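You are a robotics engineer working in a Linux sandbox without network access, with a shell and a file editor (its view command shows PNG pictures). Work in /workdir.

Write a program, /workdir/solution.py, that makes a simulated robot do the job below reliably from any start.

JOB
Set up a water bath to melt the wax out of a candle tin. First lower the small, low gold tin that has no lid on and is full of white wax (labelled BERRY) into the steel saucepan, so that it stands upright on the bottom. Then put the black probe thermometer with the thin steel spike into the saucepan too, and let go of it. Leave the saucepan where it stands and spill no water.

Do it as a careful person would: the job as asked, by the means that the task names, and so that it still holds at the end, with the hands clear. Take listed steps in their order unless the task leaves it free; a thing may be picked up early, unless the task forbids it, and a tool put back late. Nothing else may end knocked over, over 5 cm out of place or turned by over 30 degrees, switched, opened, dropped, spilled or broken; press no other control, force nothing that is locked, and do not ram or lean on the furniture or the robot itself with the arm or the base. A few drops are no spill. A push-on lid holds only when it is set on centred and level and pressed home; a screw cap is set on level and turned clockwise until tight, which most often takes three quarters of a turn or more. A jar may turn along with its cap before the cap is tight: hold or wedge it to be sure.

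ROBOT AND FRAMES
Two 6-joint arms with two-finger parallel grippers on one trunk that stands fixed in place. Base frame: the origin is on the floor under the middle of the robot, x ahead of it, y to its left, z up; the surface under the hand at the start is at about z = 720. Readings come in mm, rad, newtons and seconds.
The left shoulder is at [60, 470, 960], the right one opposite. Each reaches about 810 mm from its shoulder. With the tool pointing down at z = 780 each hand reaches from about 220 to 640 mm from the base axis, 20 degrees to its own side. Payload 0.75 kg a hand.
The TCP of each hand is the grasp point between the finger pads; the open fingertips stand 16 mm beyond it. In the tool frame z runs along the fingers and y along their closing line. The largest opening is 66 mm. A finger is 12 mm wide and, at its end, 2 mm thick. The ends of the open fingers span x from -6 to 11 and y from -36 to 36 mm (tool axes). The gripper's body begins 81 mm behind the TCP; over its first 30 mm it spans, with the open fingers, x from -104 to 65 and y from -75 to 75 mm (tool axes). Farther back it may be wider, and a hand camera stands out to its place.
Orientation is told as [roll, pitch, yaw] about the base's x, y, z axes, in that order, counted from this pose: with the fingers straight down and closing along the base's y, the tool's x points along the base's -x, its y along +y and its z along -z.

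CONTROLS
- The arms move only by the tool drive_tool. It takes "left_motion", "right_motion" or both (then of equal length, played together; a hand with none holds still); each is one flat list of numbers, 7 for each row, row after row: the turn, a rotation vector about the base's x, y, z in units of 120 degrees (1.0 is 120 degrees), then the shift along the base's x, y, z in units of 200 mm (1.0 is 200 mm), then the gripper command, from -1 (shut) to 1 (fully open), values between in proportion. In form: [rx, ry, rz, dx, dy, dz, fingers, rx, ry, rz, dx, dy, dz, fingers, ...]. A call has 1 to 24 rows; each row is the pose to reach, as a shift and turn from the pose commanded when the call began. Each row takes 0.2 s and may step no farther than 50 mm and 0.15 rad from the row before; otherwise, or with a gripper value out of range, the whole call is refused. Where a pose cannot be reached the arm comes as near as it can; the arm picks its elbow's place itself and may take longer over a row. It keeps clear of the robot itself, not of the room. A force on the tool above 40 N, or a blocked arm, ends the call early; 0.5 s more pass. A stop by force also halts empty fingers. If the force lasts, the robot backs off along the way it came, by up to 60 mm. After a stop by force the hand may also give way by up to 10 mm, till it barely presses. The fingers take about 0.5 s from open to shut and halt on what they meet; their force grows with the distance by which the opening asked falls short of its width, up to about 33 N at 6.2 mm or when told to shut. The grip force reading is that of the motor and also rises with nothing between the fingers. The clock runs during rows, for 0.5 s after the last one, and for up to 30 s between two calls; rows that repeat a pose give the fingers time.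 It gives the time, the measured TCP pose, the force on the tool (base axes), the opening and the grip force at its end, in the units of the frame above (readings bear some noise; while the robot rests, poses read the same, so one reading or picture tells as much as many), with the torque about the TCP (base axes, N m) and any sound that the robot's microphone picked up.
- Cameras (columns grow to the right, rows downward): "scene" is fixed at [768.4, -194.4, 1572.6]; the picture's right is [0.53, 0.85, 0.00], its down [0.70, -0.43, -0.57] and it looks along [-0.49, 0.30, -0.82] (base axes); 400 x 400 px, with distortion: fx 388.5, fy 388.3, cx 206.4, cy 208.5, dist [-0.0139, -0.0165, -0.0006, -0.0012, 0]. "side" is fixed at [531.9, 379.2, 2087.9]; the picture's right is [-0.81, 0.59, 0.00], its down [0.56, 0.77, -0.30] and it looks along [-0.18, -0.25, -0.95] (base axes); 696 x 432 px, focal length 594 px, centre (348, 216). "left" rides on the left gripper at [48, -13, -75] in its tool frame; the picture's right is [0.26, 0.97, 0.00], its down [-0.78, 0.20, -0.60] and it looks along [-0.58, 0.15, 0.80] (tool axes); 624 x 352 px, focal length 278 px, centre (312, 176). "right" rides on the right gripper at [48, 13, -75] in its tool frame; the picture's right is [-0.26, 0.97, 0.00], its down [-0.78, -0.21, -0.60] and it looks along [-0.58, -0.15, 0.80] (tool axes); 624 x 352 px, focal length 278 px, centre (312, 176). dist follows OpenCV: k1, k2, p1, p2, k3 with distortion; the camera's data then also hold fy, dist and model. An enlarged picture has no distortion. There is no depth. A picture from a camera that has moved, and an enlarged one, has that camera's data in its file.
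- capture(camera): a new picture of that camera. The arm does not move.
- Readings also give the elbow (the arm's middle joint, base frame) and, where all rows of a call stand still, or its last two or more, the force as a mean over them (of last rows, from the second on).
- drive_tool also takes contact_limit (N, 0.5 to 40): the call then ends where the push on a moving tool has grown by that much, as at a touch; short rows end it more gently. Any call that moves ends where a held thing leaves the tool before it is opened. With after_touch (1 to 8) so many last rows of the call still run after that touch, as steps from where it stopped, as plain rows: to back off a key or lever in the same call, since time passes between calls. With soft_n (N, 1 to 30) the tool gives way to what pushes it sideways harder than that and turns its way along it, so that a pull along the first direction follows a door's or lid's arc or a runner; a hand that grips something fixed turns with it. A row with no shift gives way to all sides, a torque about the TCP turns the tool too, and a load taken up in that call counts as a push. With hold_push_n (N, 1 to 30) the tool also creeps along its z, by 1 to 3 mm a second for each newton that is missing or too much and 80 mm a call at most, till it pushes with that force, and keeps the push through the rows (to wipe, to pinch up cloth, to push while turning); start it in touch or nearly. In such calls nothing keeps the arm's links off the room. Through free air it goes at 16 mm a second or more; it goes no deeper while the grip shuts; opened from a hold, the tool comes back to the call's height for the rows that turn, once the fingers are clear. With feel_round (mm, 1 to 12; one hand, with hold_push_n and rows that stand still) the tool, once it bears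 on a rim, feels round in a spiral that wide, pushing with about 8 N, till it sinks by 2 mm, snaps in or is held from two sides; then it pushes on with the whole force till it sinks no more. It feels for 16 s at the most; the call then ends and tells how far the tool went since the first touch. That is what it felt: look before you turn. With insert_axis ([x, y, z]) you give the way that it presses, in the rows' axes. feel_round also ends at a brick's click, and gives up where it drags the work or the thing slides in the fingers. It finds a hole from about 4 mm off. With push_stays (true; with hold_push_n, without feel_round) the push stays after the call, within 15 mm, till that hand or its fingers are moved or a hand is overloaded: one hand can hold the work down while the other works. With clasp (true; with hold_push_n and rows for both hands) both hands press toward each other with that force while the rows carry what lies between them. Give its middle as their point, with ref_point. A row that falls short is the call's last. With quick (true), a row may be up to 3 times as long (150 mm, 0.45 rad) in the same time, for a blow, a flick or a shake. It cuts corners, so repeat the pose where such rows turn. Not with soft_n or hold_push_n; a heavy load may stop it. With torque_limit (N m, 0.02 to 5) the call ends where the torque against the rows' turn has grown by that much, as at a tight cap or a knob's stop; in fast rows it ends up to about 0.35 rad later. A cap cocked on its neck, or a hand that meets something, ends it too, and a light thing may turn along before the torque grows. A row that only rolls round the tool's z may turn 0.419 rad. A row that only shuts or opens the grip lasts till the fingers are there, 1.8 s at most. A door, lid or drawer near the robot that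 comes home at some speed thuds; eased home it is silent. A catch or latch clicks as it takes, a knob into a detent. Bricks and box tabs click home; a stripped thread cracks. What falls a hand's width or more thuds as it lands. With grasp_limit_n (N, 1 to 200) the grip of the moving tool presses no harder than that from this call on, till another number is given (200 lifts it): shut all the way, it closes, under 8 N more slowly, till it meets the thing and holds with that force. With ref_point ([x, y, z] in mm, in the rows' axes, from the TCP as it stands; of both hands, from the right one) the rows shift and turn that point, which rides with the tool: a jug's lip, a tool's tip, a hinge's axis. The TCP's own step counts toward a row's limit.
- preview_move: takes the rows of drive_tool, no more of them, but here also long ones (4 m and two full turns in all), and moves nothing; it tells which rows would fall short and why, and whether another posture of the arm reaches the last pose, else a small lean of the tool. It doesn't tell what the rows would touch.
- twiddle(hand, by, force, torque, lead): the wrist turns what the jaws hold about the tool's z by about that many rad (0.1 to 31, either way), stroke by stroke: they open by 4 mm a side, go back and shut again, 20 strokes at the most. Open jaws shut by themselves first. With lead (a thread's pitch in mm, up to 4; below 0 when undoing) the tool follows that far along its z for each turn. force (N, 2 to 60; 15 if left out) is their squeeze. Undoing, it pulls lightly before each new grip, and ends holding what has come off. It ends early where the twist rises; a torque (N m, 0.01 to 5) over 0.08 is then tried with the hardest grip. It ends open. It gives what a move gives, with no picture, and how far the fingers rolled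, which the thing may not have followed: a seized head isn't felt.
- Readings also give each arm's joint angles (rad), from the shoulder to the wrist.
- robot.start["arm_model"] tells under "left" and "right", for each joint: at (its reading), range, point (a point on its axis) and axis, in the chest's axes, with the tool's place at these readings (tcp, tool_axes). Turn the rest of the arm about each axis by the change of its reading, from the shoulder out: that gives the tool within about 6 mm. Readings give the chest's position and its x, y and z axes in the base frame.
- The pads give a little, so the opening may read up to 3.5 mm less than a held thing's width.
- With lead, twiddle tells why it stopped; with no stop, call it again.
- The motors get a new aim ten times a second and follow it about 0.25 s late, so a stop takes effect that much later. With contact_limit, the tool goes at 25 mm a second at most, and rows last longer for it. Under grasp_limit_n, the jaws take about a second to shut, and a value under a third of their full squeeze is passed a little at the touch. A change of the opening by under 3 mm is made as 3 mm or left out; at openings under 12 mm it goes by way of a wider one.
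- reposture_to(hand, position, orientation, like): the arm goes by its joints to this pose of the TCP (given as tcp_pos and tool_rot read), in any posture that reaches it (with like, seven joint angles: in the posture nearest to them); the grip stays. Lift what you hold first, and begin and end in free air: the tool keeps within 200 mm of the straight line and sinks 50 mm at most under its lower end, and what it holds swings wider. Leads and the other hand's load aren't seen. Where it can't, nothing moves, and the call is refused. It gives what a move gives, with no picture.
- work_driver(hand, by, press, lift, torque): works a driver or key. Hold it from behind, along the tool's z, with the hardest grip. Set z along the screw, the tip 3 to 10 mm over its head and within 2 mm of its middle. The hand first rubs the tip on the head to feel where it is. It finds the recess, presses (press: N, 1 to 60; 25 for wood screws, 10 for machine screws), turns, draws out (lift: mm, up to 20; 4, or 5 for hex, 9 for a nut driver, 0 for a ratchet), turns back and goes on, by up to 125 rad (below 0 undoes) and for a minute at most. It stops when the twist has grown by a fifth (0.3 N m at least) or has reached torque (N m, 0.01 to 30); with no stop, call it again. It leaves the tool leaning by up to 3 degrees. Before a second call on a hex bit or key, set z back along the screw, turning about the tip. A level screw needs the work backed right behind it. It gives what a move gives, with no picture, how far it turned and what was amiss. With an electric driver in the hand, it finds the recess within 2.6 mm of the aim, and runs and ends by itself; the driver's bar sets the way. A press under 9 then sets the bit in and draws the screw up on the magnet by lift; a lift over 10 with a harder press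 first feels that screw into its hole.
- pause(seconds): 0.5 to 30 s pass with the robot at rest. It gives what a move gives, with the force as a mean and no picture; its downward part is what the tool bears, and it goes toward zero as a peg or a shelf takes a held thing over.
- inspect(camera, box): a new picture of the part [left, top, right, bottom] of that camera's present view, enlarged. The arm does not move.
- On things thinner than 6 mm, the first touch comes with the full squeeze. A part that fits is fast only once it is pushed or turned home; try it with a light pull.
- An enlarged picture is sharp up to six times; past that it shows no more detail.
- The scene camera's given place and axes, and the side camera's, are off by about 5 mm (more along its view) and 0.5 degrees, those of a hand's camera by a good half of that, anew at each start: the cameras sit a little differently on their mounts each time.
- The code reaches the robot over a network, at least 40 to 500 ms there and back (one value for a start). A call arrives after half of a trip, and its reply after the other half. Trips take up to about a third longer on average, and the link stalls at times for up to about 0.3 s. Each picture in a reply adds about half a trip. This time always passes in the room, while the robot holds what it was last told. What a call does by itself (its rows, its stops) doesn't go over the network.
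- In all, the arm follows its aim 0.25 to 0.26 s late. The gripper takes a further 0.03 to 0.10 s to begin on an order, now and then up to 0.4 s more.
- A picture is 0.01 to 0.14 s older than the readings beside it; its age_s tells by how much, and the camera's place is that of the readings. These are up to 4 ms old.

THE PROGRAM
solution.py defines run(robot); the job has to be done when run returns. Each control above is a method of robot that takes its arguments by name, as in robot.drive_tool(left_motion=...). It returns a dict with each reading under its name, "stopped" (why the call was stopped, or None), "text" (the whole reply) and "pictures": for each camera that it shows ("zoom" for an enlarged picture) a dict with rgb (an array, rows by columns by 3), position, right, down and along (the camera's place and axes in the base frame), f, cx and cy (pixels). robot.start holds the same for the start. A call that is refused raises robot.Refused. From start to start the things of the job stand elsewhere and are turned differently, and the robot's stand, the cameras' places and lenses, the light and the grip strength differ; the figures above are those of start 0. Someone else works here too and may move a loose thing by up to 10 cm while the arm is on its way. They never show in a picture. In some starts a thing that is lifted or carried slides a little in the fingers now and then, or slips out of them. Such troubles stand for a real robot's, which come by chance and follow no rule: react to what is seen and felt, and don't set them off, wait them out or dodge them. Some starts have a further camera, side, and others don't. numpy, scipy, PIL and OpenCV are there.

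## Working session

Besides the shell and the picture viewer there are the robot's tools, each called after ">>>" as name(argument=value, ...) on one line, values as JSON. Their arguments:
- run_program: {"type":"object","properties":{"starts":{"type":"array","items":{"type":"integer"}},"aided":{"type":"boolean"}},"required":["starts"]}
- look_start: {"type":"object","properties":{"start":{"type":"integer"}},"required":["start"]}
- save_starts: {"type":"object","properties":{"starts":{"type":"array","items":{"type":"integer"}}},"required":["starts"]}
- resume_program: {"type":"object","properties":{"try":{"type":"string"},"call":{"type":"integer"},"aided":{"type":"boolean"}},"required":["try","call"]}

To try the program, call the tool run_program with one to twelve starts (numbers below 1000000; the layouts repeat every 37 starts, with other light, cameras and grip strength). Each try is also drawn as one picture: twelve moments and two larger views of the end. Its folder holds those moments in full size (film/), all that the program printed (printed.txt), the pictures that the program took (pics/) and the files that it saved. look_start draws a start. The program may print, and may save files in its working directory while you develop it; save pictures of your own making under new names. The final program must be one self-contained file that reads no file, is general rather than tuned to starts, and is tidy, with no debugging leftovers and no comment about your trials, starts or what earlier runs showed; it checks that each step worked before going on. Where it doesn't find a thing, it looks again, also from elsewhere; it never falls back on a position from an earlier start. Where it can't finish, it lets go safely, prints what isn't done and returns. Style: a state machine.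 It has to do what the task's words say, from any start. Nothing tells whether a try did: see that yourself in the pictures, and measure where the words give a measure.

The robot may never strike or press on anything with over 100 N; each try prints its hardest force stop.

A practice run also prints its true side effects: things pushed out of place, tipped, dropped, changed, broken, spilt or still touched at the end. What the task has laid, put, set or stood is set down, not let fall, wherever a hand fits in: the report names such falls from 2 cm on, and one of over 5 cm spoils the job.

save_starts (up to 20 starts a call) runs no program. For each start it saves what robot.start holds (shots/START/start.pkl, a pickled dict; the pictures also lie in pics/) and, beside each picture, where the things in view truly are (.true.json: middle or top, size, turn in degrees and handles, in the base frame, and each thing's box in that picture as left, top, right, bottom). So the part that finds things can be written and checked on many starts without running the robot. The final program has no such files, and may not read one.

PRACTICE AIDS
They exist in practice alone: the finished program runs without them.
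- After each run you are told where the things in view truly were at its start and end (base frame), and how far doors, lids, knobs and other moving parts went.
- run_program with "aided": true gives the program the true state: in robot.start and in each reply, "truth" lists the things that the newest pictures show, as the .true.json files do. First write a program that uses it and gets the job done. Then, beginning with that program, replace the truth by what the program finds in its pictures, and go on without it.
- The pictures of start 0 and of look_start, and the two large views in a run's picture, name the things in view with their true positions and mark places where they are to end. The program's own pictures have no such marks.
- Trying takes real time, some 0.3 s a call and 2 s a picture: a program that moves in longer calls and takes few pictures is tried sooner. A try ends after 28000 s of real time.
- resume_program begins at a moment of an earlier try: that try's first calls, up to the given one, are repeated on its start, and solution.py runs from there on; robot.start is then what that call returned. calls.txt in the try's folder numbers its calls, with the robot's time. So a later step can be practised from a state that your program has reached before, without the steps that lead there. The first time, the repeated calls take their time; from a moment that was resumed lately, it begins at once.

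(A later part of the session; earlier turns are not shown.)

```bash
cd /workdir && ls runs | tail -5 && cat lg.sh && grep -E "^==" runs/014_start58/log.txt | cut -c1-170 | head -120
```

```text
013_start60
013_start62
013_start86
013_start87
014_start58
#!/bin/bash
sed 's/  */ /g; s/\[ /[/g; s/\. / /g; s/\.\]/]/g; s/ \]/]/g' /workdir/runs/$1/log.txt | cut -c1-175
== survey t89
== plan t89
== approach t89 left candle tin cost 7.8 src [302.8 104.6 720. ] hold [ 4.   0.  25.5] [0. 5. 0.] place [320. 120. 720.] 15 skew [0. 0. 0.]
== grasp t111 left candle tin cost 7.8 src [296.2  99.4 724.5] hold [ 4.   0.  25.5] [0. 5. 0.] place [320. 120. 720.] 15 skew [-0.3 -0.9  0. ]
== bring t116 left candle tin cost 7.8 src [296.2  99.4 724.5] hold [ 2.4  0.3 25.5] [-0.3  4.5  0. ] place [320. 120. 720.] 15 skew [-0.3 -0.9  0. ]
== set_down t122 left candle tin cost 7.8 src [296.2  99.4 724.5] hold [ 2.5  0.1 24.5] [1. 3. 0.] place [320.  120.  724.5] 15 skew [-0.3 -0.9  0. ]
== release t130 left candle tin cost 7.8 src [296.2  99.4 724.5] hold [ 2.2 -0.1 25.5] [1.4 4.3 0. ] place [320.  120.  724.5] 15 skew [-0.3 -0.9  0. ]
== plan t136 left candle tin cost 7.8 src [296.2  99.4 724.5] hold [ 2.2 -0.1 25.5] [1.4 4.3 0. ] place [320.  120.  724.5] 15 skew [-0.3 -0.9  0. ]
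== approach t136 left candle tin cost 5.9 src [317.7 123.9 723.8] hold [ 4.   0.  25.5] [0. 5. 0.] place [320. 120. 720.] 15 skew [-0.3 -0.9  0. ]
== grasp t155 left candle tin cost 5.9 src [316.8 124.8 724.9] hold [ 4.   0.  25.5] [0. 5. 0.] place [320. 120. 720.] 15 skew [ 0.7 -0.3  0. ]
== bring t161 left candle tin cost 5.9 src [316.8 124.8 724.9] hold [ 4.3  0.1 23.5] [ 0.4  5.3 -0.3] place [320. 120. 720.] 15 skew [ 0.7 -0.3  0. ]
== set_down t164 left candle tin cost 5.9 src [316.8 124.8 724.9] hold [ 4.5  0.3 23.2] [-0.6  4.7 -0.4] place [320.  120.  724.9] 15 skew [ 0.7 -0.3  0. ]
== release t175 left candle tin cost 5.9 src [316.8 124.8 724.9] hold [ 4.3  0.2 23.9] [-0.6  5.5 -0.4] place [320.  120.  724.9] 15 skew [ 0.7 -0.3  0. ]
== plan t181 left candle tin cost 5.9 src [316.8 124.8 724.9] hold [ 4.3  0.2 23.9] [-0.6  5.5 -0.4] place [320.  120.  724.9] 15 skew [ 0.7 -0.3  0. ]
== approach t181 left candle tin cost 5.7 src [320.9 125.2 724.1] hold [ 4.   0.  25.5] [0. 5. 0.] place [320. 120. 720.] 15 skew [ 0.7 -0.3  0. ]
== grasp t200 left candle tin cost 5.7 src [320.1 124.8 724.5] hold [ 4.   0.  25.5] [0. 5. 0.] place [320. 120. 720.] 15 skew [1.3 0.5 0. ]
== bring t205 left candle tin cost 5.7 src [320.1 124.8 724.5] hold [ 3.2  0.2 24.9] [-0.4  5.2 -0.1] place [320. 120. 720.] 15 skew [1.3 0.5 0. ]
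== set_down t209 left candle tin cost 5.7 src [320.1 124.8 724.5] hold [ 3.6  0.5 24.3] [-1.6  3.7 -0.2] place [320.  120.  724.5] 15 skew [1.3 0.5 0. ]
== release t220 left candle tin cost 5.7 src [320.1 124.8 724.5] hold [ 3.1  0.3 25.4] [-1.2  4.7 -0.1] place [320.  120.  724.5] 15 skew [1.3 0.5 0. ]
== plan t226 left candle tin cost 5.7 src [320.1 124.8 724.5] hold [ 3.1  0.3 25.4] [-1.2  4.7 -0.1] place [320.  120.  724.5] 15 skew [1.3 0.5 0. ]
== approach t226 left candle tin cost 5.7 src [319.5 128.8 724.3] hold [ 4.   0.  25.5] [0. 5. 0.] place [320. 120. 720.] 15 skew [1.3 0.5 0. ]
== grasp t247 left candle tin cost 5.7 src [318.3 126.6 724.1] hold [ 4.   0.  25.5] [0. 5. 0.] place [320. 120. 720.] 15 skew [1.  0.8 0. ]
== bring t252 left candle tin cost 5.7 src [318.3 126.6 724.1] hold [ 2.6  0.  25.1] [-0.2  4.6 -0.2] place [320. 120. 720.] 15 skew [1.  0.8 0. ]
== set_down t256 left candle tin cost 5.7 src [318.3 126.6 724.1] hold [ 3.1  0.4 24.3] [-1.1  2.9 -0.2] place [320.  120.  724.1] 15 skew [1.  0.8 0. ]
== release t265 left candle tin cost 5.7 src [318.3 126.6 724.1] hold [ 2.6  0.2 25.3] [-0.9  3.9 -0.2] place [320.  120.  724.1] 15 skew [1.  0.8 0. ]
== plan t270 left candle tin cost 5.7 src [318.3 126.6 724.1] hold [ 2.6  0.2 25.3] [-0.9  3.9 -0.2] place [320.  120.  724.1] 15 skew [1.  0.8 0. ]
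== approach t270 left candle tin cost 5.8 src [319.8 123.8 724.1] hold [ 4.   0.  25.5] [0. 5. 0.] place [320. 120. 720.] 15 skew [1.  0.8 0. ]
== grasp t291 left candle tin cost 5.8 src [318.9 122.3 724.9] hold [ 4.   0.  25.5] [0. 5. 0.] place [320. 120. 720.] 15 skew [ 0.6 -1.   0. ]
== bring t296 left candle tin cost 5.8 src [318.9 122.3 724.9] hold [ 4.8  0.2 23.5] [ 0.3  5.1 -0.2] place [320. 120. 720.] 15 skew [ 0.6 -1.   0. ]
== set_down t300 left candle tin cost 5.8 src [318.9 122.3 724.9] hold [ 4.7  0.3 23.7] [-0.5  5.4 -0.2] place [320.  120.  724.9] 15 skew [ 0.6 -1.   0. ]
== release t311 left candle tin cost 5.8 src [318.9 122.3 724.9] hold [ 4.4  0.  24.6] [-0.1  6.3 -0.2] place [320.  120.  724.9] 15 skew [ 0.6 -1.   0. ]
== plan t317 left candle tin cost 5.8 src [318.9 122.3 724.9] hold [ 4.4  0.  24.6] [-0.1  6.3 -0.2] place [320.  120.  724.9] 15 skew [ 0.6 -1.   0. ]
== approach t317 left candle tin cost 5.7 src [319.3 126.6 724.2] hold [ 4.   0.  25.5] [0. 5. 0.] place [320. 120. 720.] 15 skew [ 0.6 -1.   0. ]
== grasp t337 left candle tin cost 5.7 src [318.  126.7 724.7] hold [ 4.   0.  25.5] [0. 5. 0.] place [320. 120. 720.] 15 skew [1.5 0.3 0. ]
== bring t343 left candle tin cost 5.7 src [318.  126.7 724.7] hold [ 3.6  0.3 24.9] [-0.8  5.3  0.3] place [320. 120. 720.] 15 skew [1.5 0.3 0. ]
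== set_down t346 left candle tin cost 5.7 src [318.  126.7 724.7] hold [ 4.   0.6 24.1] [-2.   3.8  0.2] place [320.  120.  724.7] 15 skew [1.5 0.3 0. ]
== release t359 left candle tin cost 5.7 src [318.  126.7 724.7] hold [ 3.6  0.4 25.1] [-1.7  4.6  0.3] place [320.  120.  724.7] 15 skew [1.5 0.3 0. ]
== plan t364 left candle tin cost 5.7 src [318.  126.7 724.7] hold [ 3.6  0.4 25.1] [-1.7  4.6  0.3] place [320.  120.  724.7] 15 skew [1.5 0.3 0. ]
== approach t364 left candle tin cost 5.7 src [321.9 121.  724.3] hold [ 3.   0.  25.8] [0. 0. 0.] place [320. 120. 720.] -45 skew [1.5 0.3 0. ]
== grasp t384 left candle tin cost 5.7 src [320.3 119.3 724.6] hold [ 3.   0.  25.8] [0. 0. 0.] place [320. 120. 720.] -45 skew [0.7 0.6 0. ]
== put_back t390 left candle tin cost 5.7 src [320.3 119.3 724.6] hold [ 2.2  0.  41.8] [ 0.2  1.6 -0.3] place [320. 120. 720.] -45 skew [0.7 0.6 0. ]
== release t402 left candle tin cost 5.7 src [320.3 119.3 724.6] hold [ 2.2  0.  41.8] [ 0.2  1.6 -0.3] place [320.3 119.3 724.6] -45 skew [0.7 0.6 0. ]
== plan t408 left candle tin cost 5.7 src [320.3 119.3 724.6] hold [ 2.2  0.  41.8] [ 0.2  1.6 -0.3] place [320.3 119.3 724.6] -45 skew [0.7 0.6 0. ]
== approach t408 left candle tin cost 5.9 src [322.6 118.4 723.7] hold [ 3.   0.8 25.8] [-4.  0.  0.] place [320. 120. 720.] -60 skew [0.7 0.6 0. ]
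== grasp t426 left candle tin cost 5.9 src [322.4 117.6 724.4] hold [ 3.   0.8 25.8] [-4.  0.  0.] place [320. 120. 720.] -60 skew [0.7 0.8 0. ]
== bring t431 left candle tin cost 5.9 src [322.4 117.6 724.4] hold [ 2.6  0.9 23.7] [-3.4 -0.7 -0.2] place [320. 120. 720.] -60 skew [0.7 0.8 0. ]
== set_down t434 left candle tin cost 5.9 src [322.4 117.6 724.4] hold [ 1.9  0.9 24.5] [-4.3 -0.2 -0.2] place [320.  120.  724.4] -60 skew [0.7 0.8 0. ]
== release t445 left candle tin cost 5.9 src [322.4 117.6 724.4] hold [ 1.3  1.  25.9] [-4.4  0.9 -0.2] place [320.  120.  724.4] -60 skew [0.7 0.8 0. ]
== plan t451 left candle tin cost 5.9 src [322.4 117.6 724.4] hold [ 1.3  1.  25.9] [-4.4  0.9 -0.2] place [320.  120.  724.4] -60 skew [0.7 0.8 0. ]
== approach t451 left candle tin cost 5.8 src [321.4 119.8 723.1] hold [ 3.   0.8 25.8] [-4.  0.  0.] place [320. 120. 720.] -60 skew [0.7 0.8 0. ]
== grasp t468 left candle tin cost 5.8 src [321.2 119.1 724.2] hold [ 3.   0.8 25.8] [-4.  0.  0.] place [320. 120. 720.] -60 skew [0.7 0.9 0. ]
== bring t473 left candle tin cost 5.8 src [321.2 119.1 724.2] hold [ 2.7  0.9 23.5] [-3.5 -0.3  0.1] place [320. 120. 720.] -60 skew [0.7 0.9 0. ]
== set_down t476 left candle tin cost 5.8 src [321.2 119.1 724.2] hold [ 2.2  0.9 24.1] [-4.1  0.   0.1] place [320.  120.  724.2] -60 skew [0.7 0.9 0. ]
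== release t486 left candle tin cost 5.8 src [321.2 119.1 724.2] hold [ 1.5  1.  25.5] [-4.4  1.1  0.1] place [320.  120.  724.2] -60 skew [0.7 0.9 0. ]
== plan t492 left candle tin cost 5.8 src [321.2 119.1 724.2] hold [ 1.5  1.  25.5] [-4.4  1.1  0.1] place [320.  120.  724.2] -60 skew [0.7 0.9 0. ]
== approach t492 left candle tin cost 5.9 src [320.6 121.4 722.3] hold [ 3.   0.  25.8] [0. 0. 0.] place [320. 120. 720.] -45 skew [0.7 0.9 0. ]
== grasp t512 left candle tin cost 5.9 src [320.7 119.5 724.3] hold [ 3.   0.  25.8] [0. 0. 0.] place [320. 120. 720.] -45 skew [0.6 0.6 0. ]
== put_back t518 left candle tin cost 5.9 src [320.7 119.5 724.3] hold [ 1.2 -0.1 43.2] [-0.2  1.7  0.2] place [320. 120. 720.] -45 skew [0.6 0.6 0. ]
== release t530 left candle tin cost 5.9 src [320.7 119.5 724.3] hold [ 1.2 -0.1 43.2] [-0.2  1.7  0.2] place [320.7 119.5 724.3] -60 skew [0.6 0.6 0. ]
== plan t536 left candle tin cost 5.9 src [320.7 119.5 724.3] hold [ 1.2 -0.1 43.2] [-0.2  1.7  0.2] place [320.7 119.5 724.3] -60 skew [0.6 0.6 0. ]
== approach t536 left candle tin cost 5.9 src [322.6 118.  723.4] hold [ 3.   0.8 25.8] [-4.  0.  0.] place [320. 120. 720.] -60 skew [0.6 0.6 0. ]
== grasp t559 left candle tin cost 5.9 src [322.6 116.8 724.5] hold [ 3.   0.8 25.8] [-4.  0.  0.] place [320. 120. 720.] -60 skew [0.4 0.6 0. ]
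== bring t565 left candle tin cost 5.9 src [322.6 116.8 724.5] hold [ 2.7  0.5 24.2] [-0.9 -0.1 -0.2] place [320. 120. 720.] -60 skew [0.4 0.6 0. ]
== set_down t567 left candle tin cost 5.9 src [322.6 116.8 724.5] hold [ 2.5  0.4 24.6] [-0.9  0.2 -0.2] place [320.  120.  724.5] -60 skew [0.4 0.6 0. ]
== release t577 left candle tin cost 5.9 src [322.6 116.8 724.5] hold [ 2.4  0.2 25.2] [-0.5  1.  -0.2] place [320.  120.  724.5] -60 skew [0.4 0.6 0. ]
== plan t583 left candle tin cost 5.9 src [322.6 116.8 724.5] hold [ 2.4  0.2 25.2] [-0.5  1.  -0.2] place [320.  120.  724.5] -60 skew [0.4 0.6 0. ]
== approach t583 left candle tin cost 6.1 src [317.8 122.4 722.9] hold [ 4.   0.  25.5] [0. 5. 0.] place [320. 120. 720.] 15 skew [0.4 0.6 0. ]
== grasp t602 left candle tin cost 6.1 src [318.3 121.3 725.1] hold [ 4.   0.  25.5] [0. 5. 0.] place [320. 120. 720.] 15 skew [ 0.6 -0.9  0. ]
== put_back t607 left candle tin cost 6.1 src [318.3 121.3 725.1] hold [ 3.2 -0.  24.1] [-0.2  5.1  0.1] place [320. 120. 720.] 15 skew [ 0.6 -0.9  0. ]
== release t609 left candle tin cost 6.1 src [318.3 121.3 725.1] hold [ 3.2 -0.  24.1] [-0.2  5.1  0.1] place [318.3 121.3 725.1] -30 skew [ 0.6 -0.9  0. ]
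== plan t614 left candle tin cost 6.1 src [318.3 121.3 725.1] hold [ 3.2 -0.  24.1] [-0.2  5.1  0.1] place [318.3 121.3 725.1] -30 skew [ 0.6 -0.9  0. ]
== survey t614 left candle tin cost 6.1 src [318.3 121.3 725.1] hold [ 3.2 -0.  24.1] [-0.2  5.1  0.1] place [318.3 121.3 725.1] -30 skew [ 0.6 -0.9  0. ]
== search t614 left candle tin cost 6.1 src [318.3 121.3 725.1] hold [ 3.2 -0.  24.1] [-0.2  5.1  0.1] place [318.3 121.3 725.1] -30 skew [ 0.6 -0.9  0. ]
== survey t623 left candle tin cost 6.1 src [318.3 121.3 725.1] hold [ 3.2 -0.  24.1] [-0.2  5.1  0.1] place [318.3 121.3 725.1] -30 skew [ 0.6 -0.9  0. ]
== plan t623 left candle tin cost 6.1 src [318.3 121.3 725.1] hold [ 3.2 -0.  24.1] [-0.2  5.1  0.1] place [318.3 121.3 725.1] -30 skew [ 0.6 -0.9  0. ]
== approach t623 left candle tin cost 6.1 src [323.4 128.7 720. ] hold [ 4.   0.  25.5] [0. 5. 0.] place [320. 120. 720.] 15 skew [ 0.6 -0.9  0. ]
== grasp t640 left candle tin cost 6.1 src [316.7 123.5 724.4] hold [ 4.   0.  25.5] [0. 5. 0.] place [320. 120. 720.] 15 skew [1.1 0.8 0. ]
== bring t646 left candle tin cost 6.1 src [316.7 123.5 724.4] hold [ 1.8  0.1 24. ] [-0.3  4.8 -0.4] place [320. 120. 720.] 15 skew [1.1 0.8 0. ]
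== set_down t650 left candle tin cost 6.1 src [316.7 123.5 724.4] hold [ 3.7  0.2 27.7] [-0.1  4.5 -0.4] place [320.  120.  724.4] 15 skew [1.1 0.8 0. ]
== release t660 left candle tin cost 6.1 src [316.7 123.5 724.4] hold [ 3.5  0.1 28.7] [-0.   5.5 -0.4] place [320.  120.  724.4] 15 skew [1.1 0.8 0. ]
== plan t666 left candle tin cost 6.1 src [316.7 123.5 724.4] hold [ 3.5  0.1 28.7] [-0.   5.5 -0.4] place [320.  120.  724.4] 15 skew [1.1 0.8 0. ]
== approach t666 left candle tin cost 5.6 src [319.8 127.8 724.5] hold [ 4.   0.  25.5] [0. 5. 0.] place [320. 120. 720.] 15 skew [1.1 0.8 0. ]
== grasp t685 left candle tin cost 5.6 src [318.9 125.6 724.2] hold [ 4.   0.  25.5] [0. 5. 0.] place [320. 120. 720.] 15 skew [1.3 0.5 0. ]
== bring t691 left candle tin cost 5.6 src [318.9 125.6 724.2] hold [ 3.8  0.1 26.2] [-0.5  5.1  0.1] place [320. 120. 720.] 15 skew [1.3 0.5 0. ]
== set_down t695 left candle tin cost 5.6 src [318.9 125.6 724.2] hold [ 4.2  0.5 25.5] [-1.4  3.3  0. ] place [320.  120.  724.2] 15 skew [1.3 0.5 0. ]
== release t707 left candle tin cost 5.6 src [318.9 125.6 724.2] hold [ 3.9  0.3 26.5] [-1.3  4.3  0.1] place [320.  120.  724.2] 15 skew [1.3 0.5 0. ]
== plan t712 left candle tin cost 5.6 src [318.9 125.6 724.2] hold [ 3.9  0.3 26.5] [-1.3  4.3  0.1] place [320.  120.  724.2] 15 skew [1.3 0.5 0. ]
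== approach t712 left candle tin cost 6.0 src [320.3 122.8 723.8] hold [ 4.   0.  25.5] [0. 5. 0.] place [320. 120. 720.] 15 skew [1.3 0.5 0. ]
== grasp t734 left candle tin cost 6.0 src [320.  121.6 724.6] hold [ 4.   0.  25.5] [0. 5. 0.] place [320. 120. 720.] 15 skew [ 0.9 -0.   0. ]
== bring t740 left candle tin cost 6.0 src [320.  121.6 724.6] hold [ 4.9  0.5 24.3] [-0.5  4.3  0.1] place [320. 120. 720.] 15 skew [ 0.9 -0.   0. ]
== set_down t743 left candle tin cost 6.0 src [320.  121.6 724.6] hold [ 5.   0.5 24.4] [-1.2  4.1  0.1] place [320.  120.  724.6] 15 skew [ 0.9 -0.   0. ]
== release t754 left candle tin cost 6.0 src [320.  121.6 724.6] hold [ 4.8  0.3 25.2] [-1.1  5.   0.1] place [320.  120.  724.6] 15 skew [ 0.9 -0.   0. ]
== plan t760 left candle tin cost 6.0 src [320.  121.6 724.6] hold [ 4.8  0.3 25.2] [-1.1  5.   0.1] place [320.  120.  724.6] 15 skew [ 0.9 -0.   0. ]
== approach t760 left candle tin cost 5.9 src [321.2 123.4 724.7] hold [ 4.   0.  25.5] [0. 5. 0.] place [320. 120. 720.] 15 skew [ 0.9 -0.   0. ]
== grasp t782 left candle tin cost 5.9 src [320.  122.5 724.7] hold [ 4.   0.  25.5] [0. 5. 0.] place [320. 120. 720.] 15 skew [ 0.7 -0.6  0. ]
== put_back t787 left candle tin cost 5.9 src [320.  122.5 724.7] hold [ 4.3 -0.  23.8] [-0.   5.4 -0.1] place [320. 120. 720.] 15 skew [ 0.7 -0.6  0. ]
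== release t789 left candle tin cost 5.9 src [320.  122.5 724.7] hold [ 4.3 -0.  23.8] [-0.   5.4 -0.1] place [320.  122.5 724.7] -30 skew [ 0.7 -0.6  0. ]
== plan t795 left candle tin cost 5.9 src [320.  122.5 724.7] hold [ 4.3 -0.  23.8] [-0.   5.4 -0.1] place [320.  122.5 724.7] -30 skew [ 0.7 -0.6  0. ]
== survey t795 left candle tin cost 5.9 src [320.  122.5 724.7] hold [ 4.3 -0.  23.8] [-0.   5.4 -0.1] place [320.  122.5 724.7] -30 skew [ 0.7 -0.6  0. ]
== search t795 left candle tin cost 5.9 src [320.  122.5 724.7] hold [ 4.3 -0.  23.8] [-0.   5.4 -0.1] place [320.  122.5 724.7] -30 skew [ 0.7 -0.6  0. ]
== survey t803 left candle tin cost 5.9 src [320.  122.5 724.7] hold [ 4.3 -0.  23.8] [-0.   5.4 -0.1] place [320.  122.5 724.7] -30 skew [ 0.7 -0.6  0. ]
== plan t803 left candle tin cost 5.9 src [320.  122.5 724.7] hold [ 4.3 -0.  23.8] [-0.   5.4 -0.1] place [320.  122.5 724.7] -30 skew [ 0.7 -0.6  0. ]
== approach t803 left candle tin cost 6.4 src [327.6 129.1 720. ] hold [ 4.   0.  25.5] [0. 5. 0.] place [320. 120. 720.] 15 skew [ 0.7 -0.6  0. ]
== grasp t822 left candle tin cost 6.4 src [321.1 123.5 724.2] hold [ 4.   0.  25.5] [0. 5. 0.] place [320. 120. 720.] 15 skew [1.4 0.6 0. ]
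== bring t827 left candle tin cost 6.4 src [321.1 123.5 724.2] hold [ 3.6  0.  24.2] [-0.6  4.5 -0.2] place [320. 120. 720.] 15 skew [1.4 0.6 0. ]
== set_down t832 left candle tin cost 6.4 src [321.1 123.5 724.2] hold [ 4.2  0.4 23.4] [-1.2  2.8 -0.3] place [320.  120.  724.2] 15 skew [1.4 0.6 0. ]
== release t843 left candle tin cost 6.4 src [321.1 123.5 724.2] hold [ 3.8  0.2 24.5] [-0.9  3.8 -0.2] place [320.  120.  724.2] 15 skew [1.4 0.6 0. ]
== plan t848 left candle tin cost 6.4 src [321.1 123.5 724.2] hold [ 3.8  0.2 24.5] [-0.9  3.8 -0.2] place [320.  120.  724.2] 15 skew [1.4 0.6 0. ]
== approach t848 left candle tin cost 5.7 src [319.6 124.5 724.5] hold [ 4.   0.  25.5] [0. 5. 0.] place [320. 120. 720.] 15 skew [1.4 0.6 0. ]
== grasp t871 left candle tin cost 5.7 src [318.3 122.9 724.9] hold [ 4.   0.  25.5] [0. 5. 0.] place [320. 120. 720.] 15 skew [ 0.6 -0.8  0. ]
== bring t876 left candle tin cost 5.7 src [318.3 122.9 724.9] hold [ 4.7  0.3 24.6] [0.5 4.6 0.2] place [320. 120. 720.] 15 skew [ 0.6 -0.8  0. ]
== set_down t879 left candle tin cost 5.7 src [318.3 122.9 724.9] hold [ 4.7  0.3 24.9] [-0.4  4.8  0.2] place [320.  120.  724.9] 15 skew [ 0.6 -0.8  0. ]
== release t891 left candle tin cost 5.7 src [318.3 122.9 724.9] hold [ 4.3  0.  25.8] [-0.1  5.7  0.2] place [320.  120.  724.9] 15 skew [ 0.6 -0.8  0. ]
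== plan t896 left candle tin cost 5.7 src [318.3 122.9 724.9] hold [ 4.3  0.  25.8] [-0.1  5.7  0.2] place [320.  120.  724.9] 15 skew [ 0.6 -0.8  0. ]
== approach t896 left candle tin cost 5.9 src [321.5 123.3 724.2] hold [ 3.   0.  25.8] [0. 0. 0.] place [320. 120. 720.] -45 skew [ 0.6 -0.8  0. ]
== grasp t916 left candle tin cost 5.9 src [320.1 122.8 724.3] hold [ 3.   0.  25.8] [0. 0. 0.] place [320. 120. 720.] -45 skew [0.8 0.4 0. ]
== bring t921 left candle tin cost 5.9 src [320.1 122.8 724.3] hold [ 1.7  0.1 24.5] [-0.5 -0.7  0. ] place [320. 120. 720.] -45 skew [0.8 0.4 0. ]
== set_down t924 left candle tin cost 5.9 src [320.1 122.8 724.3] hold [ 2.1  0.3 24.2] [-0.1 -1.1  0. ] place [320.  120.  724.3] -45 skew [0.8 0.4 0. ]
== release t934 left candle tin cost 5.9 src [320.1 122.8 724.3] hold [ 1.3  0.3 25.5] [-0.4 -0.   0. ] place [320.  120.  724.3] -45 skew [0.8 0.4 0. ]
== plan t939 left candle tin cost 5.9 src [320.1 122.8 724.3] hold [ 1.3  0.3 25.5] [-0.4 -0.   0. ] place [320.  120.  724.3] -45 skew [0.8 0.4 0. ]
```

```bash
cd /workdir && cat src/a_base.py src/c_arm.py
```

```text
"""Water bath: stand the open candle tin in the saucepan, then lay the thermometer in beside it.

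The fixed cameras find the things roughly; each hand then steers by its own camera.
A thing that no single arm can take to the pan is passed on by way of a free place on the table.
Lengths are in mm, angles in rad.
"""
from dataclasses import dataclass
from functools import partial
from itertools import product

import cv2
import numpy as np
from scipy.spatial.transform import Rotation

TABLE = 720.0
AHEAD, ACROSS, UP = np.eye(3)
TOOL_DOWN = np.diag([-1.0, 1.0, -1.0])
DEG = np.pi / 180

FULL_OPENING = 66.0
FINGERTIP = 16.8                 # beyond the TCP
PAD = 3.0                        # the pads' middle, along the tool's x

PAN_OUTER, PAN_LIP, PAN_INNER = 96.3, 87.0, 83.0         # radii
PAN_RIM, PAN_FLOOR = 87.0, 6.0                           # heights
HANDLE_END = 241.0
TIN_RADIUS, TIN_HEIGHT = 29.0, 35.0
PROBE_LENGTH, PROBE_BODY, PROBE_AXIS = 193.0, 84.0, 8.5
PROBE_GRIP = 42.0                # from its rear end: between the buttons, which the pads must not press


def unit(v):
    return v / np.linalg.norm(v, axis=-1, keepdims=True)


def turn(vector):
    return Rotation.from_rotvec(vector).as_matrix()


def turn_of(axes):
    return Rotation.from_matrix(axes).as_rotvec()


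def yawed(angle):
    return turn(np.multiply.outer(np.ravel(angle), UP)).reshape(np.shape(angle) + (3, 3))


def bearing(v):
    return np.arctan2(v[..., 1], v[..., 0])


def wrap(angle):
    return (angle + np.pi) % (2 * np.pi) - np.pi


def combinations(*choices):
    return [grid.ravel().astype(float) for grid in np.meshgrid(*choices, indexing="ij")]


def circle(radius, height, count):
    a = np.arange(count) * 2 * np.pi / count
    return np.stack([radius * np.cos(a), radius * np.sin(a), np.full(count, float(height))], -1)


def drum(radius, height):
    return np.vstack([circle(radius, 0, 24), circle(radius, height, 24)])


def segment_distance(points, a, b):
    t = np.clip((points - a) @ (b - a) / ((b - a) @ (b - a)), 0, 1)
    return np.linalg.norm(points - a - t[..., None] * (b - a), axis=-1)


@dataclass
class Pose:
    """A frame. A thing's frame lies in the middle of its underside (the thermometer's under its
    grip), with x along the spike or the pan's handle. Arrays of frames can be chained and indexed."""
    at: np.ndarray
    axes: np.ndarray

    def __matmul__(self, other):
        return Pose(self.at + (self.axes @ other.at[..., None])[..., 0], self.axes @ other.axes)

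    def __getitem__(self, index):
        return Pose(self.at[index], self.axes[index])

    @staticmethod
    def stack(poses):
        return Pose(np.array([p.at for p in poses]), np.array([p.axes for p in poses]))

    def inverse(self):
        return Pose(-self.at @ self.axes, self.axes.T)

    def points(self, local):
        local = np.asarray(local, float)
        if self.at.ndim > 1:
            return self.at[..., None, :] + local @ np.swapaxes(self.axes, -1, -2)
        return self.at + local @ self.axes.T

    def local(self, points):
        return (points - self.at) @ self.axes

    def shifted(self, by):
        return Pose(self.at + by, self.axes)

    def raised_to(self, height):
        return self.shifted(max(height - self.at[2], 0) * UP)

    @property
    def yaw(self):
        return float(bearing(self.axes[:, 0]))


# ---------------------------------------------------------------- arms

UPPER_ARM, FOREARM, WRIST_TO_TCP = 305.9, 300.0, 200.0
CROSSING_HEIGHT = TABLE + 165    # of the TCP, clear of the pan and the stand
HEADINGS = np.arange(24) * 15 * DEG
MOST_FRICTION = 7.0              # N, of the upward force that is read without any touch
NEVER = 1e6                      # the cost of what cannot be done


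def beyond(value, easy, limit):
    """A cost that is 0 up to easy, grows to 1 at limit, and forbids what lies past it."""
    share = np.maximum((value - easy) / (limit - easy), 0)
    return np.where(share > 1, NEVER, share ** 2)


def lean_and_yaw(axes):
    """Split a tool's orientation into a turn about the vertical and then a lean (rotation vector)."""
    across = np.cross(-UP, axes[:, 2])
    lean = across / np.sinc(np.arccos(np.clip(-axes[2, 2], -1, 1)) / np.pi)
    return lean, bearing((turn(-lean) @ axes @ TOOL_DOWN)[:, 0])


class Arm:
    """One arm. Its readings are corrected by skew, the tilt between the hand as read and as it truly
    is, which is learnt from upright things in its camera and turns with the arm's first joint."""

    def __init__(self, robot, name, readings):
        self.robot, self.name, self.readings = robot, name, readings
        self.shoulder = np.add(readings["chest position"], readings["arm_model"][name]["point"][1])
        self.skew, self.skew_doubt = np.zeros(3), 3.5 * DEG
        self.asked_opening = FULL_OPENING
        self.sinking_force = 0.0         # what the joints' friction reads as while the hand comes down freely
        self.stops = 0                   # by force; the slip of a load leaves the fingers shut and is not counted
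        self.rest = Pose(self.shoulder + [240, 0, 70], TOOL_DOWN)
        self.mount, self.calibrated = None, False
        self.calibrate(readings["pictures"][name])

    @property
    def opening(self):
        return self.readings[self.name + "_opening"]

    @property
    def upward_force(self):
        return self.readings[self.name + "_force"][2]

    @property
    def tool(self):
        at = np.array(self.readings[self.name + "_tcp_pos"], float)
        axes = Rotation.from_euler("xyz", self.readings[self.name + "_tool_rot"]).as_matrix() @ TOOL_DOWN
        return Pose(at, self.correction(at) @ axes)

    def correction(self, at):
        return yawed(bearing(at - self.shoulder)) @ turn(self.skew) @ yawed(-bearing(at - self.shoulder))

    def as_read(self, tool):
        return Pose(tool.at, np.swapaxes(self.correction(tool.at), -1, -2) @ tool.axes)

    def calibrate(self, picture):
        nominal = self.as_read(self.tool).inverse() @ camera_of(picture)
        mount = true_mount(picture, nominal, self.opening)
        self.mount, self.calibrated = mount or nominal, mount is not None

    def look(self, hidden=()):
        reply = self.robot.capture(camera=self.name)
        self.readings.update(reply)
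        picture, tool = reply["pictures"][self.name], self.tool
        if not self.calibrated and self.opening > FULL_OPENING - 2:
            self.calibrate(picture)
        fingers = [tool.points(solid) for solid in finger_solids(self.opening)]
        return View(picture, tool @ self.mount, fingers + list(hidden))

    def learn_tilt(self, seen, error):
        """Put the tilt error (a rotation vector) of a thing that stands level down to the hand."""
        at = self.tool.at
        self.skew = self.skew - yawed(-bearing(at - self.shoulder)) @ error
        self.skew_doubt = max(0.7 * self.skew_doubt, 1.5 * DEG)
        return Pose(at + turn(-error) @ (seen.at - at), turn(-error) @ seen.axes)

    def solids(self):
        """Rough outlines of the links and the hand, to blank them out of the fixed cameras' pictures."""
        tool, elbow = self.tool, np.array(self.readings[self.name + "_elbow"], float)
        wrist, ball = tool.points([0, 0, -WRIST_TO_TCP]), 55 * np.vstack([np.eye(3), -np.eye(3)])
        body = list(product((-104, 65), (-75, 75), (-81, -130))) + [(0, 0, -WRIST_TO_TCP)]
        return [np.vstack([self.shoulder + ball, elbow + ball]), np.vstack([elbow + ball, wrist + ball]),
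                tool.points(body)] + [tool.points(solid) for solid in finger_solids(self.opening)]

    def strain(self, tools):
        """The cost of the arm's posture for each of these tool poses, by how near its limits it comes."""
        axes = self.as_read(tools).axes
        along = axes[..., 2]
        wrist = tools.at - WRIST_TO_TCP * along - self.shoulder
        span = np.linalg.norm(wrist, axis=-1)
        hinge = unit(np.cross(UP, wrist))
        bend = np.arccos(np.clip((UPPER_ARM ** 2 + span ** 2 - FOREARM ** 2) / (2 * UPPER_ARM * span), -1, 1))
        rise = np.arcsin(wrist[..., 2] / span) + bend
        elbow = UPPER_ARM * (np.cos(rise)[..., None] * np.cross(hinge, UP) + np.sin(rise)[..., None] * UP)
        forearm = unit(wrist - elbow)
        wrist_hinge = unit(np.cross(forearm, along))
        pitch, roll, spin = (np.arccos(np.clip(np.sum(a * b, -1), -1, 1)) for a, b in
                             ((forearm, along), (hinge, wrist_hinge), (wrist_hinge, axes[..., 1])))
        return (6 * beyond(span, 535, 598) + beyond(-rise, -16 * DEG, -9.2 * DEG) + beyond(-pitch, -0.7, -0.3)
                + beyond(roll, 0.4, 1.2) + beyond(spin, 1.2, 2.8))

    def vantage(self, target, distance, yaw):
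        """An easy pose, with about this yaw, that has target in the clear between the fingers, or None."""
        outward = unit(np.cross(target - self.shoulder, UP))
        ways = list(product((0, 10, 20, 30), HEADINGS))
        axes = np.array([turn(lean * DEG * outward) @ yawed(yaw + away) @ TOOL_DOWN for lean, away in ways])
        tools = Pose(target - axes @ [-0.3 * distance - 30, 0, distance], axes)
        costs = self.strain(tools) + [(lean / 15) ** 2 + 2 * wrap(away) ** 2 for lean, away in ways]
        return tools[costs.argmin()] if costs.min() < NEVER / 10 else None

    def drive(self, shifts, turns):
        grip, height = 2 * self.asked_opening / FULL_OPENING - 1, self.tool.at[2]
        rows = np.hstack([np.divide(turns, 120 * DEG), np.divide(shifts, 200), np.full((len(shifts), 1), grip)])
        reply = self.robot.drive_tool(**{self.name + "_motion": rows.ravel().tolist()})
        self.readings.update(reply)
        if self.tool.at[2] < height - 12:
            self.sinking_force = min(self.upward_force, MOST_FRICTION)
        self.stops += reply["stopped"] is not None and self.opening > 5
        return reply["stopped"] is None

    def fingers(self, opening):
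        self.asked_opening = opening
        return self.drive(np.zeros((3, 3)), np.zeros((3, 3)))

    def nudge(self, shift):
        return self.drive([shift], [np.zeros(3)])

    def path(self, start, goal, step):
        """Poses from start to goal, at most step apart, turning the way that the wrist allows."""
        ends = []
        for pose in (start, goal):
            lean, yaw = lean_and_yaw(pose.axes)
            azimuth = bearing(pose.at - self.shoulder)
            ends.append(np.concatenate([pose.at, lean, [azimuth + wrap(yaw - azimuth)]]))
        way = ends[1] - ends[0]
        count = int(max(np.linalg.norm(way[:3]) / step, (np.linalg.norm(way[3:6]) + abs(way[6])) / 0.12)) + 1
        rows = np.linspace(ends[0], ends[1], count + 1)
        return Pose(rows[:, :3], turn(rows[:, 3:6]) @ yawed(rows[:, 6]) @ TOOL_DOWN)

    def glide(self, goal, step):
        """Ask for the move from the present pose to goal."""
        path = self.path(self.as_read(self.tool), self.as_read(goal), step)
        for first in range(0, len(path.at) - 1, 22):
            rows = path[first + 1:first + 23]
            if not self.drive(rows.at - path.at[first], turn_of(rows.axes @ path.axes[first].T)):
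                return False
        return True

    def miss(self, goal):
        """How far the tool is from goal, in place and in angle."""
        tool = self.tool
        return np.linalg.norm(goal.at - tool.at), np.linalg.norm(turn_of(goal.axes @ tool.axes.T))

    def move(self, goal, within=10.0, step=35.0):
        """Go to goal; the soft joints fall short, so ask again for what is left. False if it was stopped."""
        for _ in range(3 if within > 5 else 7):
            shift, angle = self.miss(goal)
            if shift < within and angle < (1.2 + 0.4 * within) * DEG:
                break
            if not self.glide(goal, step):
                return False
        return True

    def descend(self, goal, within):
        """Come down to goal; False if the hand meets something on the way.
        Its height matters little, so the joints are spared from turning back for it."""
        for _ in range(6):
            if not self.glide(goal, 12) or self.upward_force > MOST_FRICTION + 4:
                return False
            along = goal.axes[:, 2]
            short = (goal.at - self.tool.at) @ along
            if -8 < short < 3:
                goal = goal.shifted(-short * along)
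            shift, angle = self.miss(goal)
            if shift < within and angle < 2 * DEG:
                break
        return True

    def sink(self, depth):
        """Go down in short steps, by depth at most. If the hand meets something, ease off it and say so."""
        floor = self.tool.at[2] - depth
        for _ in range(int(depth / 3) + 8):
            height = self.tool.at[2]
            if height < floor + 0.8:
                break
            if not self.nudge(-np.clip(height - floor, 1.5, 3) * UP):
                return True
            push = self.upward_force - self.sinking_force
            if push > 4 and height - self.tool.at[2] < 1.2:
                self.nudge(min(push / 2, 6) * UP)
                return True
        return False

    def travel(self, goal, height, within=10.0):
        """Rise to height, cross over to goal and come down on it. False if it was stopped."""
        return (self.move(self.tool.raised_to(height)) and self.move(goal.raised_to(height), max(within, 15))
                and self.move(goal, within))

    def back_off(self, distance):
        tool = self.tool
        self.move(tool.shifted(-distance * tool.axes[:, 2]), step=15)

    def park(self):
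        """Go to the side, out of the way of the other arm and of the cameras. False if already there."""
        if self.miss(self.rest)[0] < 40:
            return False
        self.travel(self.rest, CROSSING_HEIGHT, 30)
        return True
```

```bash
cd /workdir && cat src/e_job.py
```

```text
# ---------------------------------------------------------------- the job

GRIPPED_OPENING = {Tin: (48.0, 62.0), Probe: (12.0, 26.0)}
MOST_SLIDE = {Tin: 10.0, Probe: 4.0}
# The stages of an approach: the hand's height over its grip, how exactly it goes there,
# and how far from where it was expected the thing may then be seen.
STAGES = {Tin: ((110, 8, 35), (72, 5, 20), (40, 2.5, 20), (21, 2.5, 8), (3, 2.5, 8)),
          Probe: ((110, 8, 35), (65, 5, 20), (32, 2.5, 20), (8, 2.5, 8))}
LOOKOUTS = [np.array([x, side * y, TABLE]) for side in (-1, 1)
            for x, y in ((330, 330), (510, 330), (510, 110), (330, 110))]
MOST_STEPS, MOST_STOPS, MOST_SWEEPS, MOST_DOUBTS = 220, 8, 2, 4


class Job:
    """The state machine. Each state is a method that returns the next one, or None at the end."""

    def __init__(self, robot):
        self.robot, self.readings = robot, dict(robot.start)
        self.arms = [Arm(robot, name, self.readings) for name in ("left", "right")]
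        self.fixed_cameras = [name for name in ("scene", "side") if name in robot.start["pictures"]]
        self.world = World()
        self.where = self.world.where
        self.to_do = [Tin, Probe]
        self.carry = None
        self.pan_seen_by = None
        self.sweeps = 0
        self.doubts = 0                  # how often a thing was put back as a precaution

    @property
    def thing(self):
        return self.to_do[0]

    @property
    def arm(self):
        return self.carry.arm

    @property
    def missing(self):
        return [thing for thing in [Pan] + self.to_do if thing not in self.where]

    def run(self):
        state, steps = self.survey, 0
        try:
            while state and steps < MOST_STEPS and sum(arm.stops for arm in self.arms) < MOST_STOPS:
                state, steps = state(), steps + 1
        except self.robot.Refused as refusal:
            print("A call was refused:", refusal)
        self.finish()

    def finish(self):
        """Set down whatever is held, clear the hands and tell how things stand."""
        if self.to_do and self.carry and self.holding():
            self.put_back()
            self.let_go()
        for arm in self.arms:
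            arm.park()
        if self.to_do:
            print("Not done: not seen to be in the saucepan:", ", ".join(thing.name for thing in self.to_do))
        else:
            print("Done: the tin stands in the saucepan and the thermometer leans in it.")

    # ---- seeing

    def fixed_view(self, camera):
        reply = self.robot.capture(camera=camera)
        self.readings.update(reply)
        return View(reply["pictures"][camera], hidden=[solid for arm in self.arms for solid in arm.solids()])

    def find_with_fixed(self, camera, view, thing):
        """Rough places in the whole view, each tested in an enlarged picture."""
        height, width = view.channels.shape[:2]
        for rough in thing.candidates(view, MAP_MIDDLE, 330, 4):
            outline = view.project(rough.points(drum(thing.size, 2 * thing.middle)))
            box = np.clip([outline.min(0), outline.max(0)], 0, [width, height]).astype(int)
            if np.min(box[1] - box[0]) < 16:
                continue
            zoom = View(self.robot.inspect(camera=camera, box=box.ravel().tolist())["pictures"]["zoom"])
            fit = locate(zoom, thing, rough.at, 20, thing.spread(0, 0), 1)
            if fit:
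                return Pan.with_handle(view, fit.pose) if thing is Pan else fit.pose
        return None

    def find_with_hand(self, arm, view, thing, near, learn=True):
        """The thing as this hand's camera sees it near the given pose, or None."""
        if thing.is_aloft(near):
            return self.find_leaning(view, near)
        spread = thing.spread(10, arm.skew_doubt if learn else 0)
        fit = best_fit(view, thing, [near], spread, least_seen=0.05 if thing is Pan else 0.25)
        if thing is Probe and (fit is None or fit.support < 0.8):
            fit = better(fit, best_fit(view, thing, thing.variants(near), spread))
        if fit is None or fit.support < 0.8:
            fit = better(fit, locate(view, thing, near.at, 110, spread))
        if fit is None:
            return None
        if fit.seen < 0.25:              # enough to tell that it has not been moved, but no more
            return near
        pose = fit.pose
        if learn and fit.seen > 0.5:
            error = np.cross(UP, pose.axes[:, 2])
            if thing is Probe:
                error = pose.axes[:, 1] * (error @ pose.axes[:, 1])
            pose = arm.learn_tilt(pose, error)
            view.camera = arm.tool @ arm.mount
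        pose = thing.levelled(pose)
        return pose if thing is Probe else Pose(pose.at, near.axes)

    def look_down(self, arm, target, distance, away=0.0):
        """Bring this hand's camera over target, turned by about away; its view, or None."""
        goal = arm.vantage(target, distance, lean_and_yaw(arm.tool.axes)[1] + away)
        if goal is None:
            return None
        self.make_way(arm)
        arm.asked_opening = FULL_OPENING
        return arm.look() if arm.travel(goal, CROSSING_HEIGHT, 6) else None

    def find_leaning(self, view, guess):
        """The thermometer where it leans on the pan's rim (or only seems to, and lies beside it), or None."""
        pan, spread = self.where[Pan], [6, 6, 5, 0, 0.05, 0.08]
        fit = guess and best_fit(view, ProbeAloft, ProbeAloft.variants(guess), spread)
        if not fit or fit.support < 0.7:
            starts = [pose for poses in leaning_families(pan) for pose in ProbeAloft.likeliest(view, poses, 3)]
            fit = better(fit, best_fit(view, ProbeAloft, starts, spread, least_seen=0.8))
        if fit is None or self.world.in_pan(Probe, fit.pose):
            return fit and fit.pose
        flat = locate(view, Probe, np.append(fit.pose.at[:2], pan.at[2]), 90, Probe.spread(10, 0.03))
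        if flat and flat.support > fit.support:
            return Probe.levelled(flat.pose)
        return fit.pose if fit.support > Probe.least_support else None

    def find_tin_in_pan(self, view):
        """The tin if it stands upright on the pan's bottom, or None."""
        bottom = self.where[Pan].at + PAN_FLOOR * UP
        fit = locate(view, Tin, bottom, 60, Tin.spread(5, 0.03), 3)
        if fit is None or abs(fit.pose.at[2] - bottom[2]) > 10 or fit.pose.axes[2, 2] < np.cos(8 * DEG):
            return None
        return Tin.levelled(fit.pose) if self.world.in_pan(Tin, fit.pose) else None

    def look_into_pan(self, arm, things):
        """Note the places of the pan and of these things in it, looking from other sides too if need be.
        Gives what was not seen."""
        unseen = [Pan] + things
        for away in (0.0, 1.0, -2.0):
            view = self.look_down(arm, self.where[Pan].at + PAN_RIM * UP, 120, away)
            pan = view and self.find_with_hand(arm, view, Pan, self.where[Pan])
            if pan:
                self.world.shift_pan(pan)
                self.pan_seen_by = arm
                poses = {thing: self.find_tin_in_pan(view) if thing is Tin
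                         else self.find_leaning(view, self.where.get(Probe)) for thing in unseen if thing is not Pan}
                self.where.update({thing: pose for thing, pose in poses.items() if pose})
                unseen = [thing for thing, pose in poses.items() if not pose]
            if not unseen:
                break
        return unseen

    def forget(self, things):
        for thing in things:
            self.where.pop(thing, None)
            if thing is Pan:
                self.pan_seen_by = None

    def look_again(self):
        """The state in which to look for a thing that is no longer under the hand."""
        near_pan = self.world.from_pan(self.arm.tool.at) < PAN_OUTER + (25 if self.thing is Tin else 150)
        return self.recover if near_pan else self.search

    def holding(self):
        low, high = GRIPPED_OPENING[self.thing]
        return self.arm.asked_opening == 0 and low < self.arm.opening < high

    def check_hold(self, view):
        """Note how the thing now sits in the fingers and blank it out of the view. False if it was not seen."""
        held = self.arm.tool @ self.carry.hold.inverse()
        look, spread = (Tin, [4, 4, 4, 0.06, 0.06, 0]) if self.thing is Tin else (ProbeAloft, [4, 1.5, 3, 0, 0.08, 0.02])
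        slid = [held.shifted(-share * MOST_SLIDE[self.thing] * UP) for share in (0.7, 1.5)]
        fit = better(best_fit(view, look, [held], spread), best_fit(view, look, slid, spread))
        if fit:
            held = fit.pose
            self.carry.hold = held.inverse() @ self.arm.tool
        for solid in self.thing.solids(3.0):
            view.hide(held.points(solid))
        return fit is not None

    # ---- moving

    def nearest_arm(self, point):
        return min(self.arms, key=lambda arm: np.linalg.norm(point - arm.shoulder))

    def make_way(self, arm):
        for other in self.arms:
            if other is not arm:
                other.park()

    def touch_down(self):
        """Sink till the thing is felt to rest or, if it may not be pressed, to just short of its place."""
        arm, carry = self.arm, self.carry
        above = arm.tool.at[2] - (carry.place @ carry.hold).at[2]
        return arm.sink(above + 18 if carry.may_press else above - 5) or not carry.may_press

    def let_go(self):
        self.where[self.thing] = self.arm.tool @ self.carry.hold.inverse()
        self.arm.fingers(NARROW_OPENING[self.thing])
        self.arm.back_off(70)

    # ---- states

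    def survey(self):
        """Find whatever is not known, with the fixed cameras."""
        views = []
        for camera in self.fixed_cameras:
            views.append(self.fixed_view(camera))
            for thing in self.missing:
                pose = self.find_with_fixed(camera, views[-1], thing)
                if pose:
                    self.where[thing] = pose
        if self.missing:
            return self.search
        if self.world.room is None:
            self.world.map_table(views)
        return self.plan

    def search(self):
        """Clear the fixed cameras' view; if that was done, go over the table with the hands' cameras."""
        if any([arm.park() for arm in self.arms]):
            return self.survey
        self.sweeps += 1
        if self.sweeps > MOST_SWEEPS:
            return None
        for target in LOOKOUTS:
            arm = self.nearest_arm(target)
            view = self.look_down(arm, target, 165)
            for thing in self.missing if view else ():
                fit = locate(view, thing, target, 170, thing.spread(10, arm.skew_doubt), 3)
                if fit:
                    pose = thing.levelled(fit.pose)
                    self.where[thing] = Pan.with_handle(view, pose) if thing is Pan else pose
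            if not self.missing:
                return self.survey
        return self.recover if self.missing == [self.thing] else self.search

    def plan(self):
        """Choose the next carry: which arm, which hold and which place."""
        if self.missing:
            return self.survey
        if self.world.in_pan(self.thing, self.where[self.thing]):
            print(f"The {self.thing.name} has fallen into the saucepan before it could be set down.")
            return self.check_pan
        carry = self.world.plan(self.thing, self.arms)
        if carry is None:
            self.forget([self.thing])
            return self.search
        self.carry, self.sweeps = carry, 0
        self.make_way(carry.arm)
        return self.view_pan if carry.into_pan and self.pan_seen_by is not carry.arm else self.approach

    def view_pan(self):
        """The hand that is to fill the pan sees it first, while nothing in the fingers hides it."""
        if Pan in self.look_into_pan(self.arm, [] if self.thing is Tin else [Tin]):
            self.forget([Pan])
        return self.plan

    def approach(self):
        """Come down on the thing in stages, looking at each, till the open fingers stand around it."""
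        arm, carry, thing = self.arm, self.carry, self.thing
        arm.asked_opening = approach_opening(thing, carry.source)
        for stage, (height, within, leeway) in enumerate(STAGES[thing]):
            grip = carry.source @ carry.hold
            goal = grip.shifted(-height * grip.axes[:, 2])
            if stage == 0:
                arrived = arm.travel(goal.shifted(25 * goal.axes[:, 0]), CROSSING_HEIGHT, within)
            else:
                arrived = arm.descend(goal, within)
            if arrived and height < 10:
                arm.sink(arm.tool.at[2] - grip.at[2] + 3 * thing.is_aloft(carry.source))
            view = arm.look()
            seen = self.find_with_hand(arm, view, thing, carry.source, learn=stage in (1, 2))
            if seen is None:
                self.forget([thing])
                break
            moved = np.linalg.norm((seen.at - carry.source.at)[:2]) + 40 * abs(wrap(seen.yaw - carry.source.yaw))
            self.where[thing] = carry.source = seen
            carry.may_press = carry.may_press or thing is Tin or Probe.shows_buttons(view, seen)
            if moved > leeway or not arrived:
                break
        else:
            return self.grasp
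        arm.back_off(max(100 - height, 0))
        return self.plan if seen else self.look_again()

    def grasp(self):
        """Shut the fingers, which centres the thing between them, lift it a little and see that it sits deep."""
        arm, carry, planned = self.arm, self.carry, self.carry.hold
        arm.fingers(0.0)
        if not self.holding():
            return self.lost
        hold = carry.source.inverse() @ arm.tool
        carry.hold = hold.shifted(-hold.axes[:, 1] * ((hold.at - planned.at) @ hold.axes[:, 1]))
        arm.move(arm.tool.shifted(35 * UP), step=15)
        seen = self.check_hold(arm.look())
        if not self.holding():
            return self.lost
        firm = seen and (planned.at - carry.hold.at) @ planned.axes[:, 2] < MOST_SLIDE[self.thing]
        if not firm and self.doubts < MOST_DOUBTS:
            self.doubts += 1
            return self.put_back
        shift = self.world.way_out(arm, self.thing, carry.hold)
        carry.source = carry.source.shifted(shift)
        arm.move(arm.tool.shifted(shift), 6, step=20)
        return self.bring if self.holding() else self.lost

    def bring(self):
        """Carry the thing to just above its place, as low as is safe, and check hold and pan from there."""
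        arm, carry, thing = self.arm, self.carry, self.thing
        carry.tries += 1
        if carry.into_pan:
            carry.place = self.world.best_place_in_pan(arm, thing, carry.hold)
        elif abs(carry.source.at[2] - TABLE) < 15:
            carry.place = Pose(np.append(carry.place.at[:2], carry.source.at[2]), carry.place.axes)
        if carry.place is None or carry.tries > 3:
            return self.put_back
        goal = (carry.place @ carry.hold).shifted((PAN_RIM + 15 if carry.into_pan else 35) * UP)
        arrived = arm.travel(goal, self.world.crossing_height(arm, goal, thing, carry.hold), 30)
        view = arm.look()
        if not self.holding():
            return self.lost
        self.check_hold(view)
        if not arrived:
            return self.bring
        pan = self.find_with_hand(arm, view, Pan, self.where[Pan]) if carry.into_pan else None
        if pan:
            shift = self.world.shift_pan(pan)
            carry.place = carry.place.shifted(shift)
            return self.set_down if np.linalg.norm(shift) < 25 else self.bring
        if carry.into_pan and self.doubts < MOST_DOUBTS:
            self.doubts, self.pan_seen_by = self.doubts + 2, None
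            return self.put_back
        return self.set_down

    def set_down(self):
        """Lower the thing, making up for any slide in the fingers, till it rests."""
        arm, carry, outline = self.arm, self.carry, body_points(self.thing)
        for _ in range(3):
            goal = carry.place @ carry.hold
            arrived = arm.descend(goal.shifted(10 * UP), 2.5)
            view = arm.look()
            if not self.holding():
                return self.release if arm.miss(goal)[0] < 15 else self.lost
            self.check_hold(view)
            astray = (arm.tool @ carry.hold.inverse()).points(outline) - carry.place.points(outline)
            in_line = np.abs(astray - astray[:, 2].mean() * UP).max() < 7
            if in_line or not arrived:
                break
        resting = not arrived and in_line and astray[:, 2].mean() < 5
        if resting or (arrived and self.touch_down()) or not self.holding():
            return self.release
        arm.move(arm.tool.raised_to(CROSSING_HEIGHT + 20))
        return self.bring

    def put_back(self):
        """Set the thing down where it was taken, to begin afresh."""
        arm, carry = self.arm, self.carry
        carry.place, carry.into_pan = carry.source, False
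        goal = (carry.place @ carry.hold).shifted(12 * UP)
        if arm.miss(goal)[0] > 45:
            arm.travel(goal.shifted(25 * UP), CROSSING_HEIGHT + 20)
        if not self.holding():
            return self.lost
        if arm.descend(goal, 3):
            self.touch_down()
        return self.release

    def release(self):
        self.let_go()
        if self.carry.into_pan:
            return self.check_pan
        arm, thing = self.arm, self.thing
        seen = self.find_with_hand(arm, arm.look(), thing, thing.levelled(self.where.pop(thing)), learn=False)
        if seen:
            self.where[thing] = seen
        return self.plan

    def lost(self):
        """The fingers are empty: the thing has slipped out, or was missed."""
        arm = self.arm
        arm.fingers(NARROW_OPENING[self.thing])
        arm.move(arm.tool.raised_to(CROSSING_HEIGHT))
        self.forget([self.thing])
        return self.look_again()

    def recover(self):
        """See whether the thing has fallen into or against the pan."""
        unseen = self.look_into_pan(self.pan_seen_by or self.nearest_arm(self.where[Pan].at), [self.thing])
        self.forget(unseen)
        return self.search if unseen else self.plan

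    def check_pan(self):
        """A step counts as done only when the pan is seen to hold all that it should by now."""
        expected = [Tin] if self.thing is Tin else [Tin, Probe]
        unseen = self.look_into_pan(self.pan_seen_by or self.nearest_arm(self.where[Pan].at), expected)
        if self.thing in unseen:
            self.forget({Pan, self.thing} & set(unseen))
            return self.search
        if not self.world.in_pan(self.thing, self.where[self.thing]):
            return self.plan
        if self.thing is Probe:
            self.to_do = unseen
            return None
        self.to_do.remove(Tin)
        return self.plan


def run(robot):
    Job(robot).run()
```

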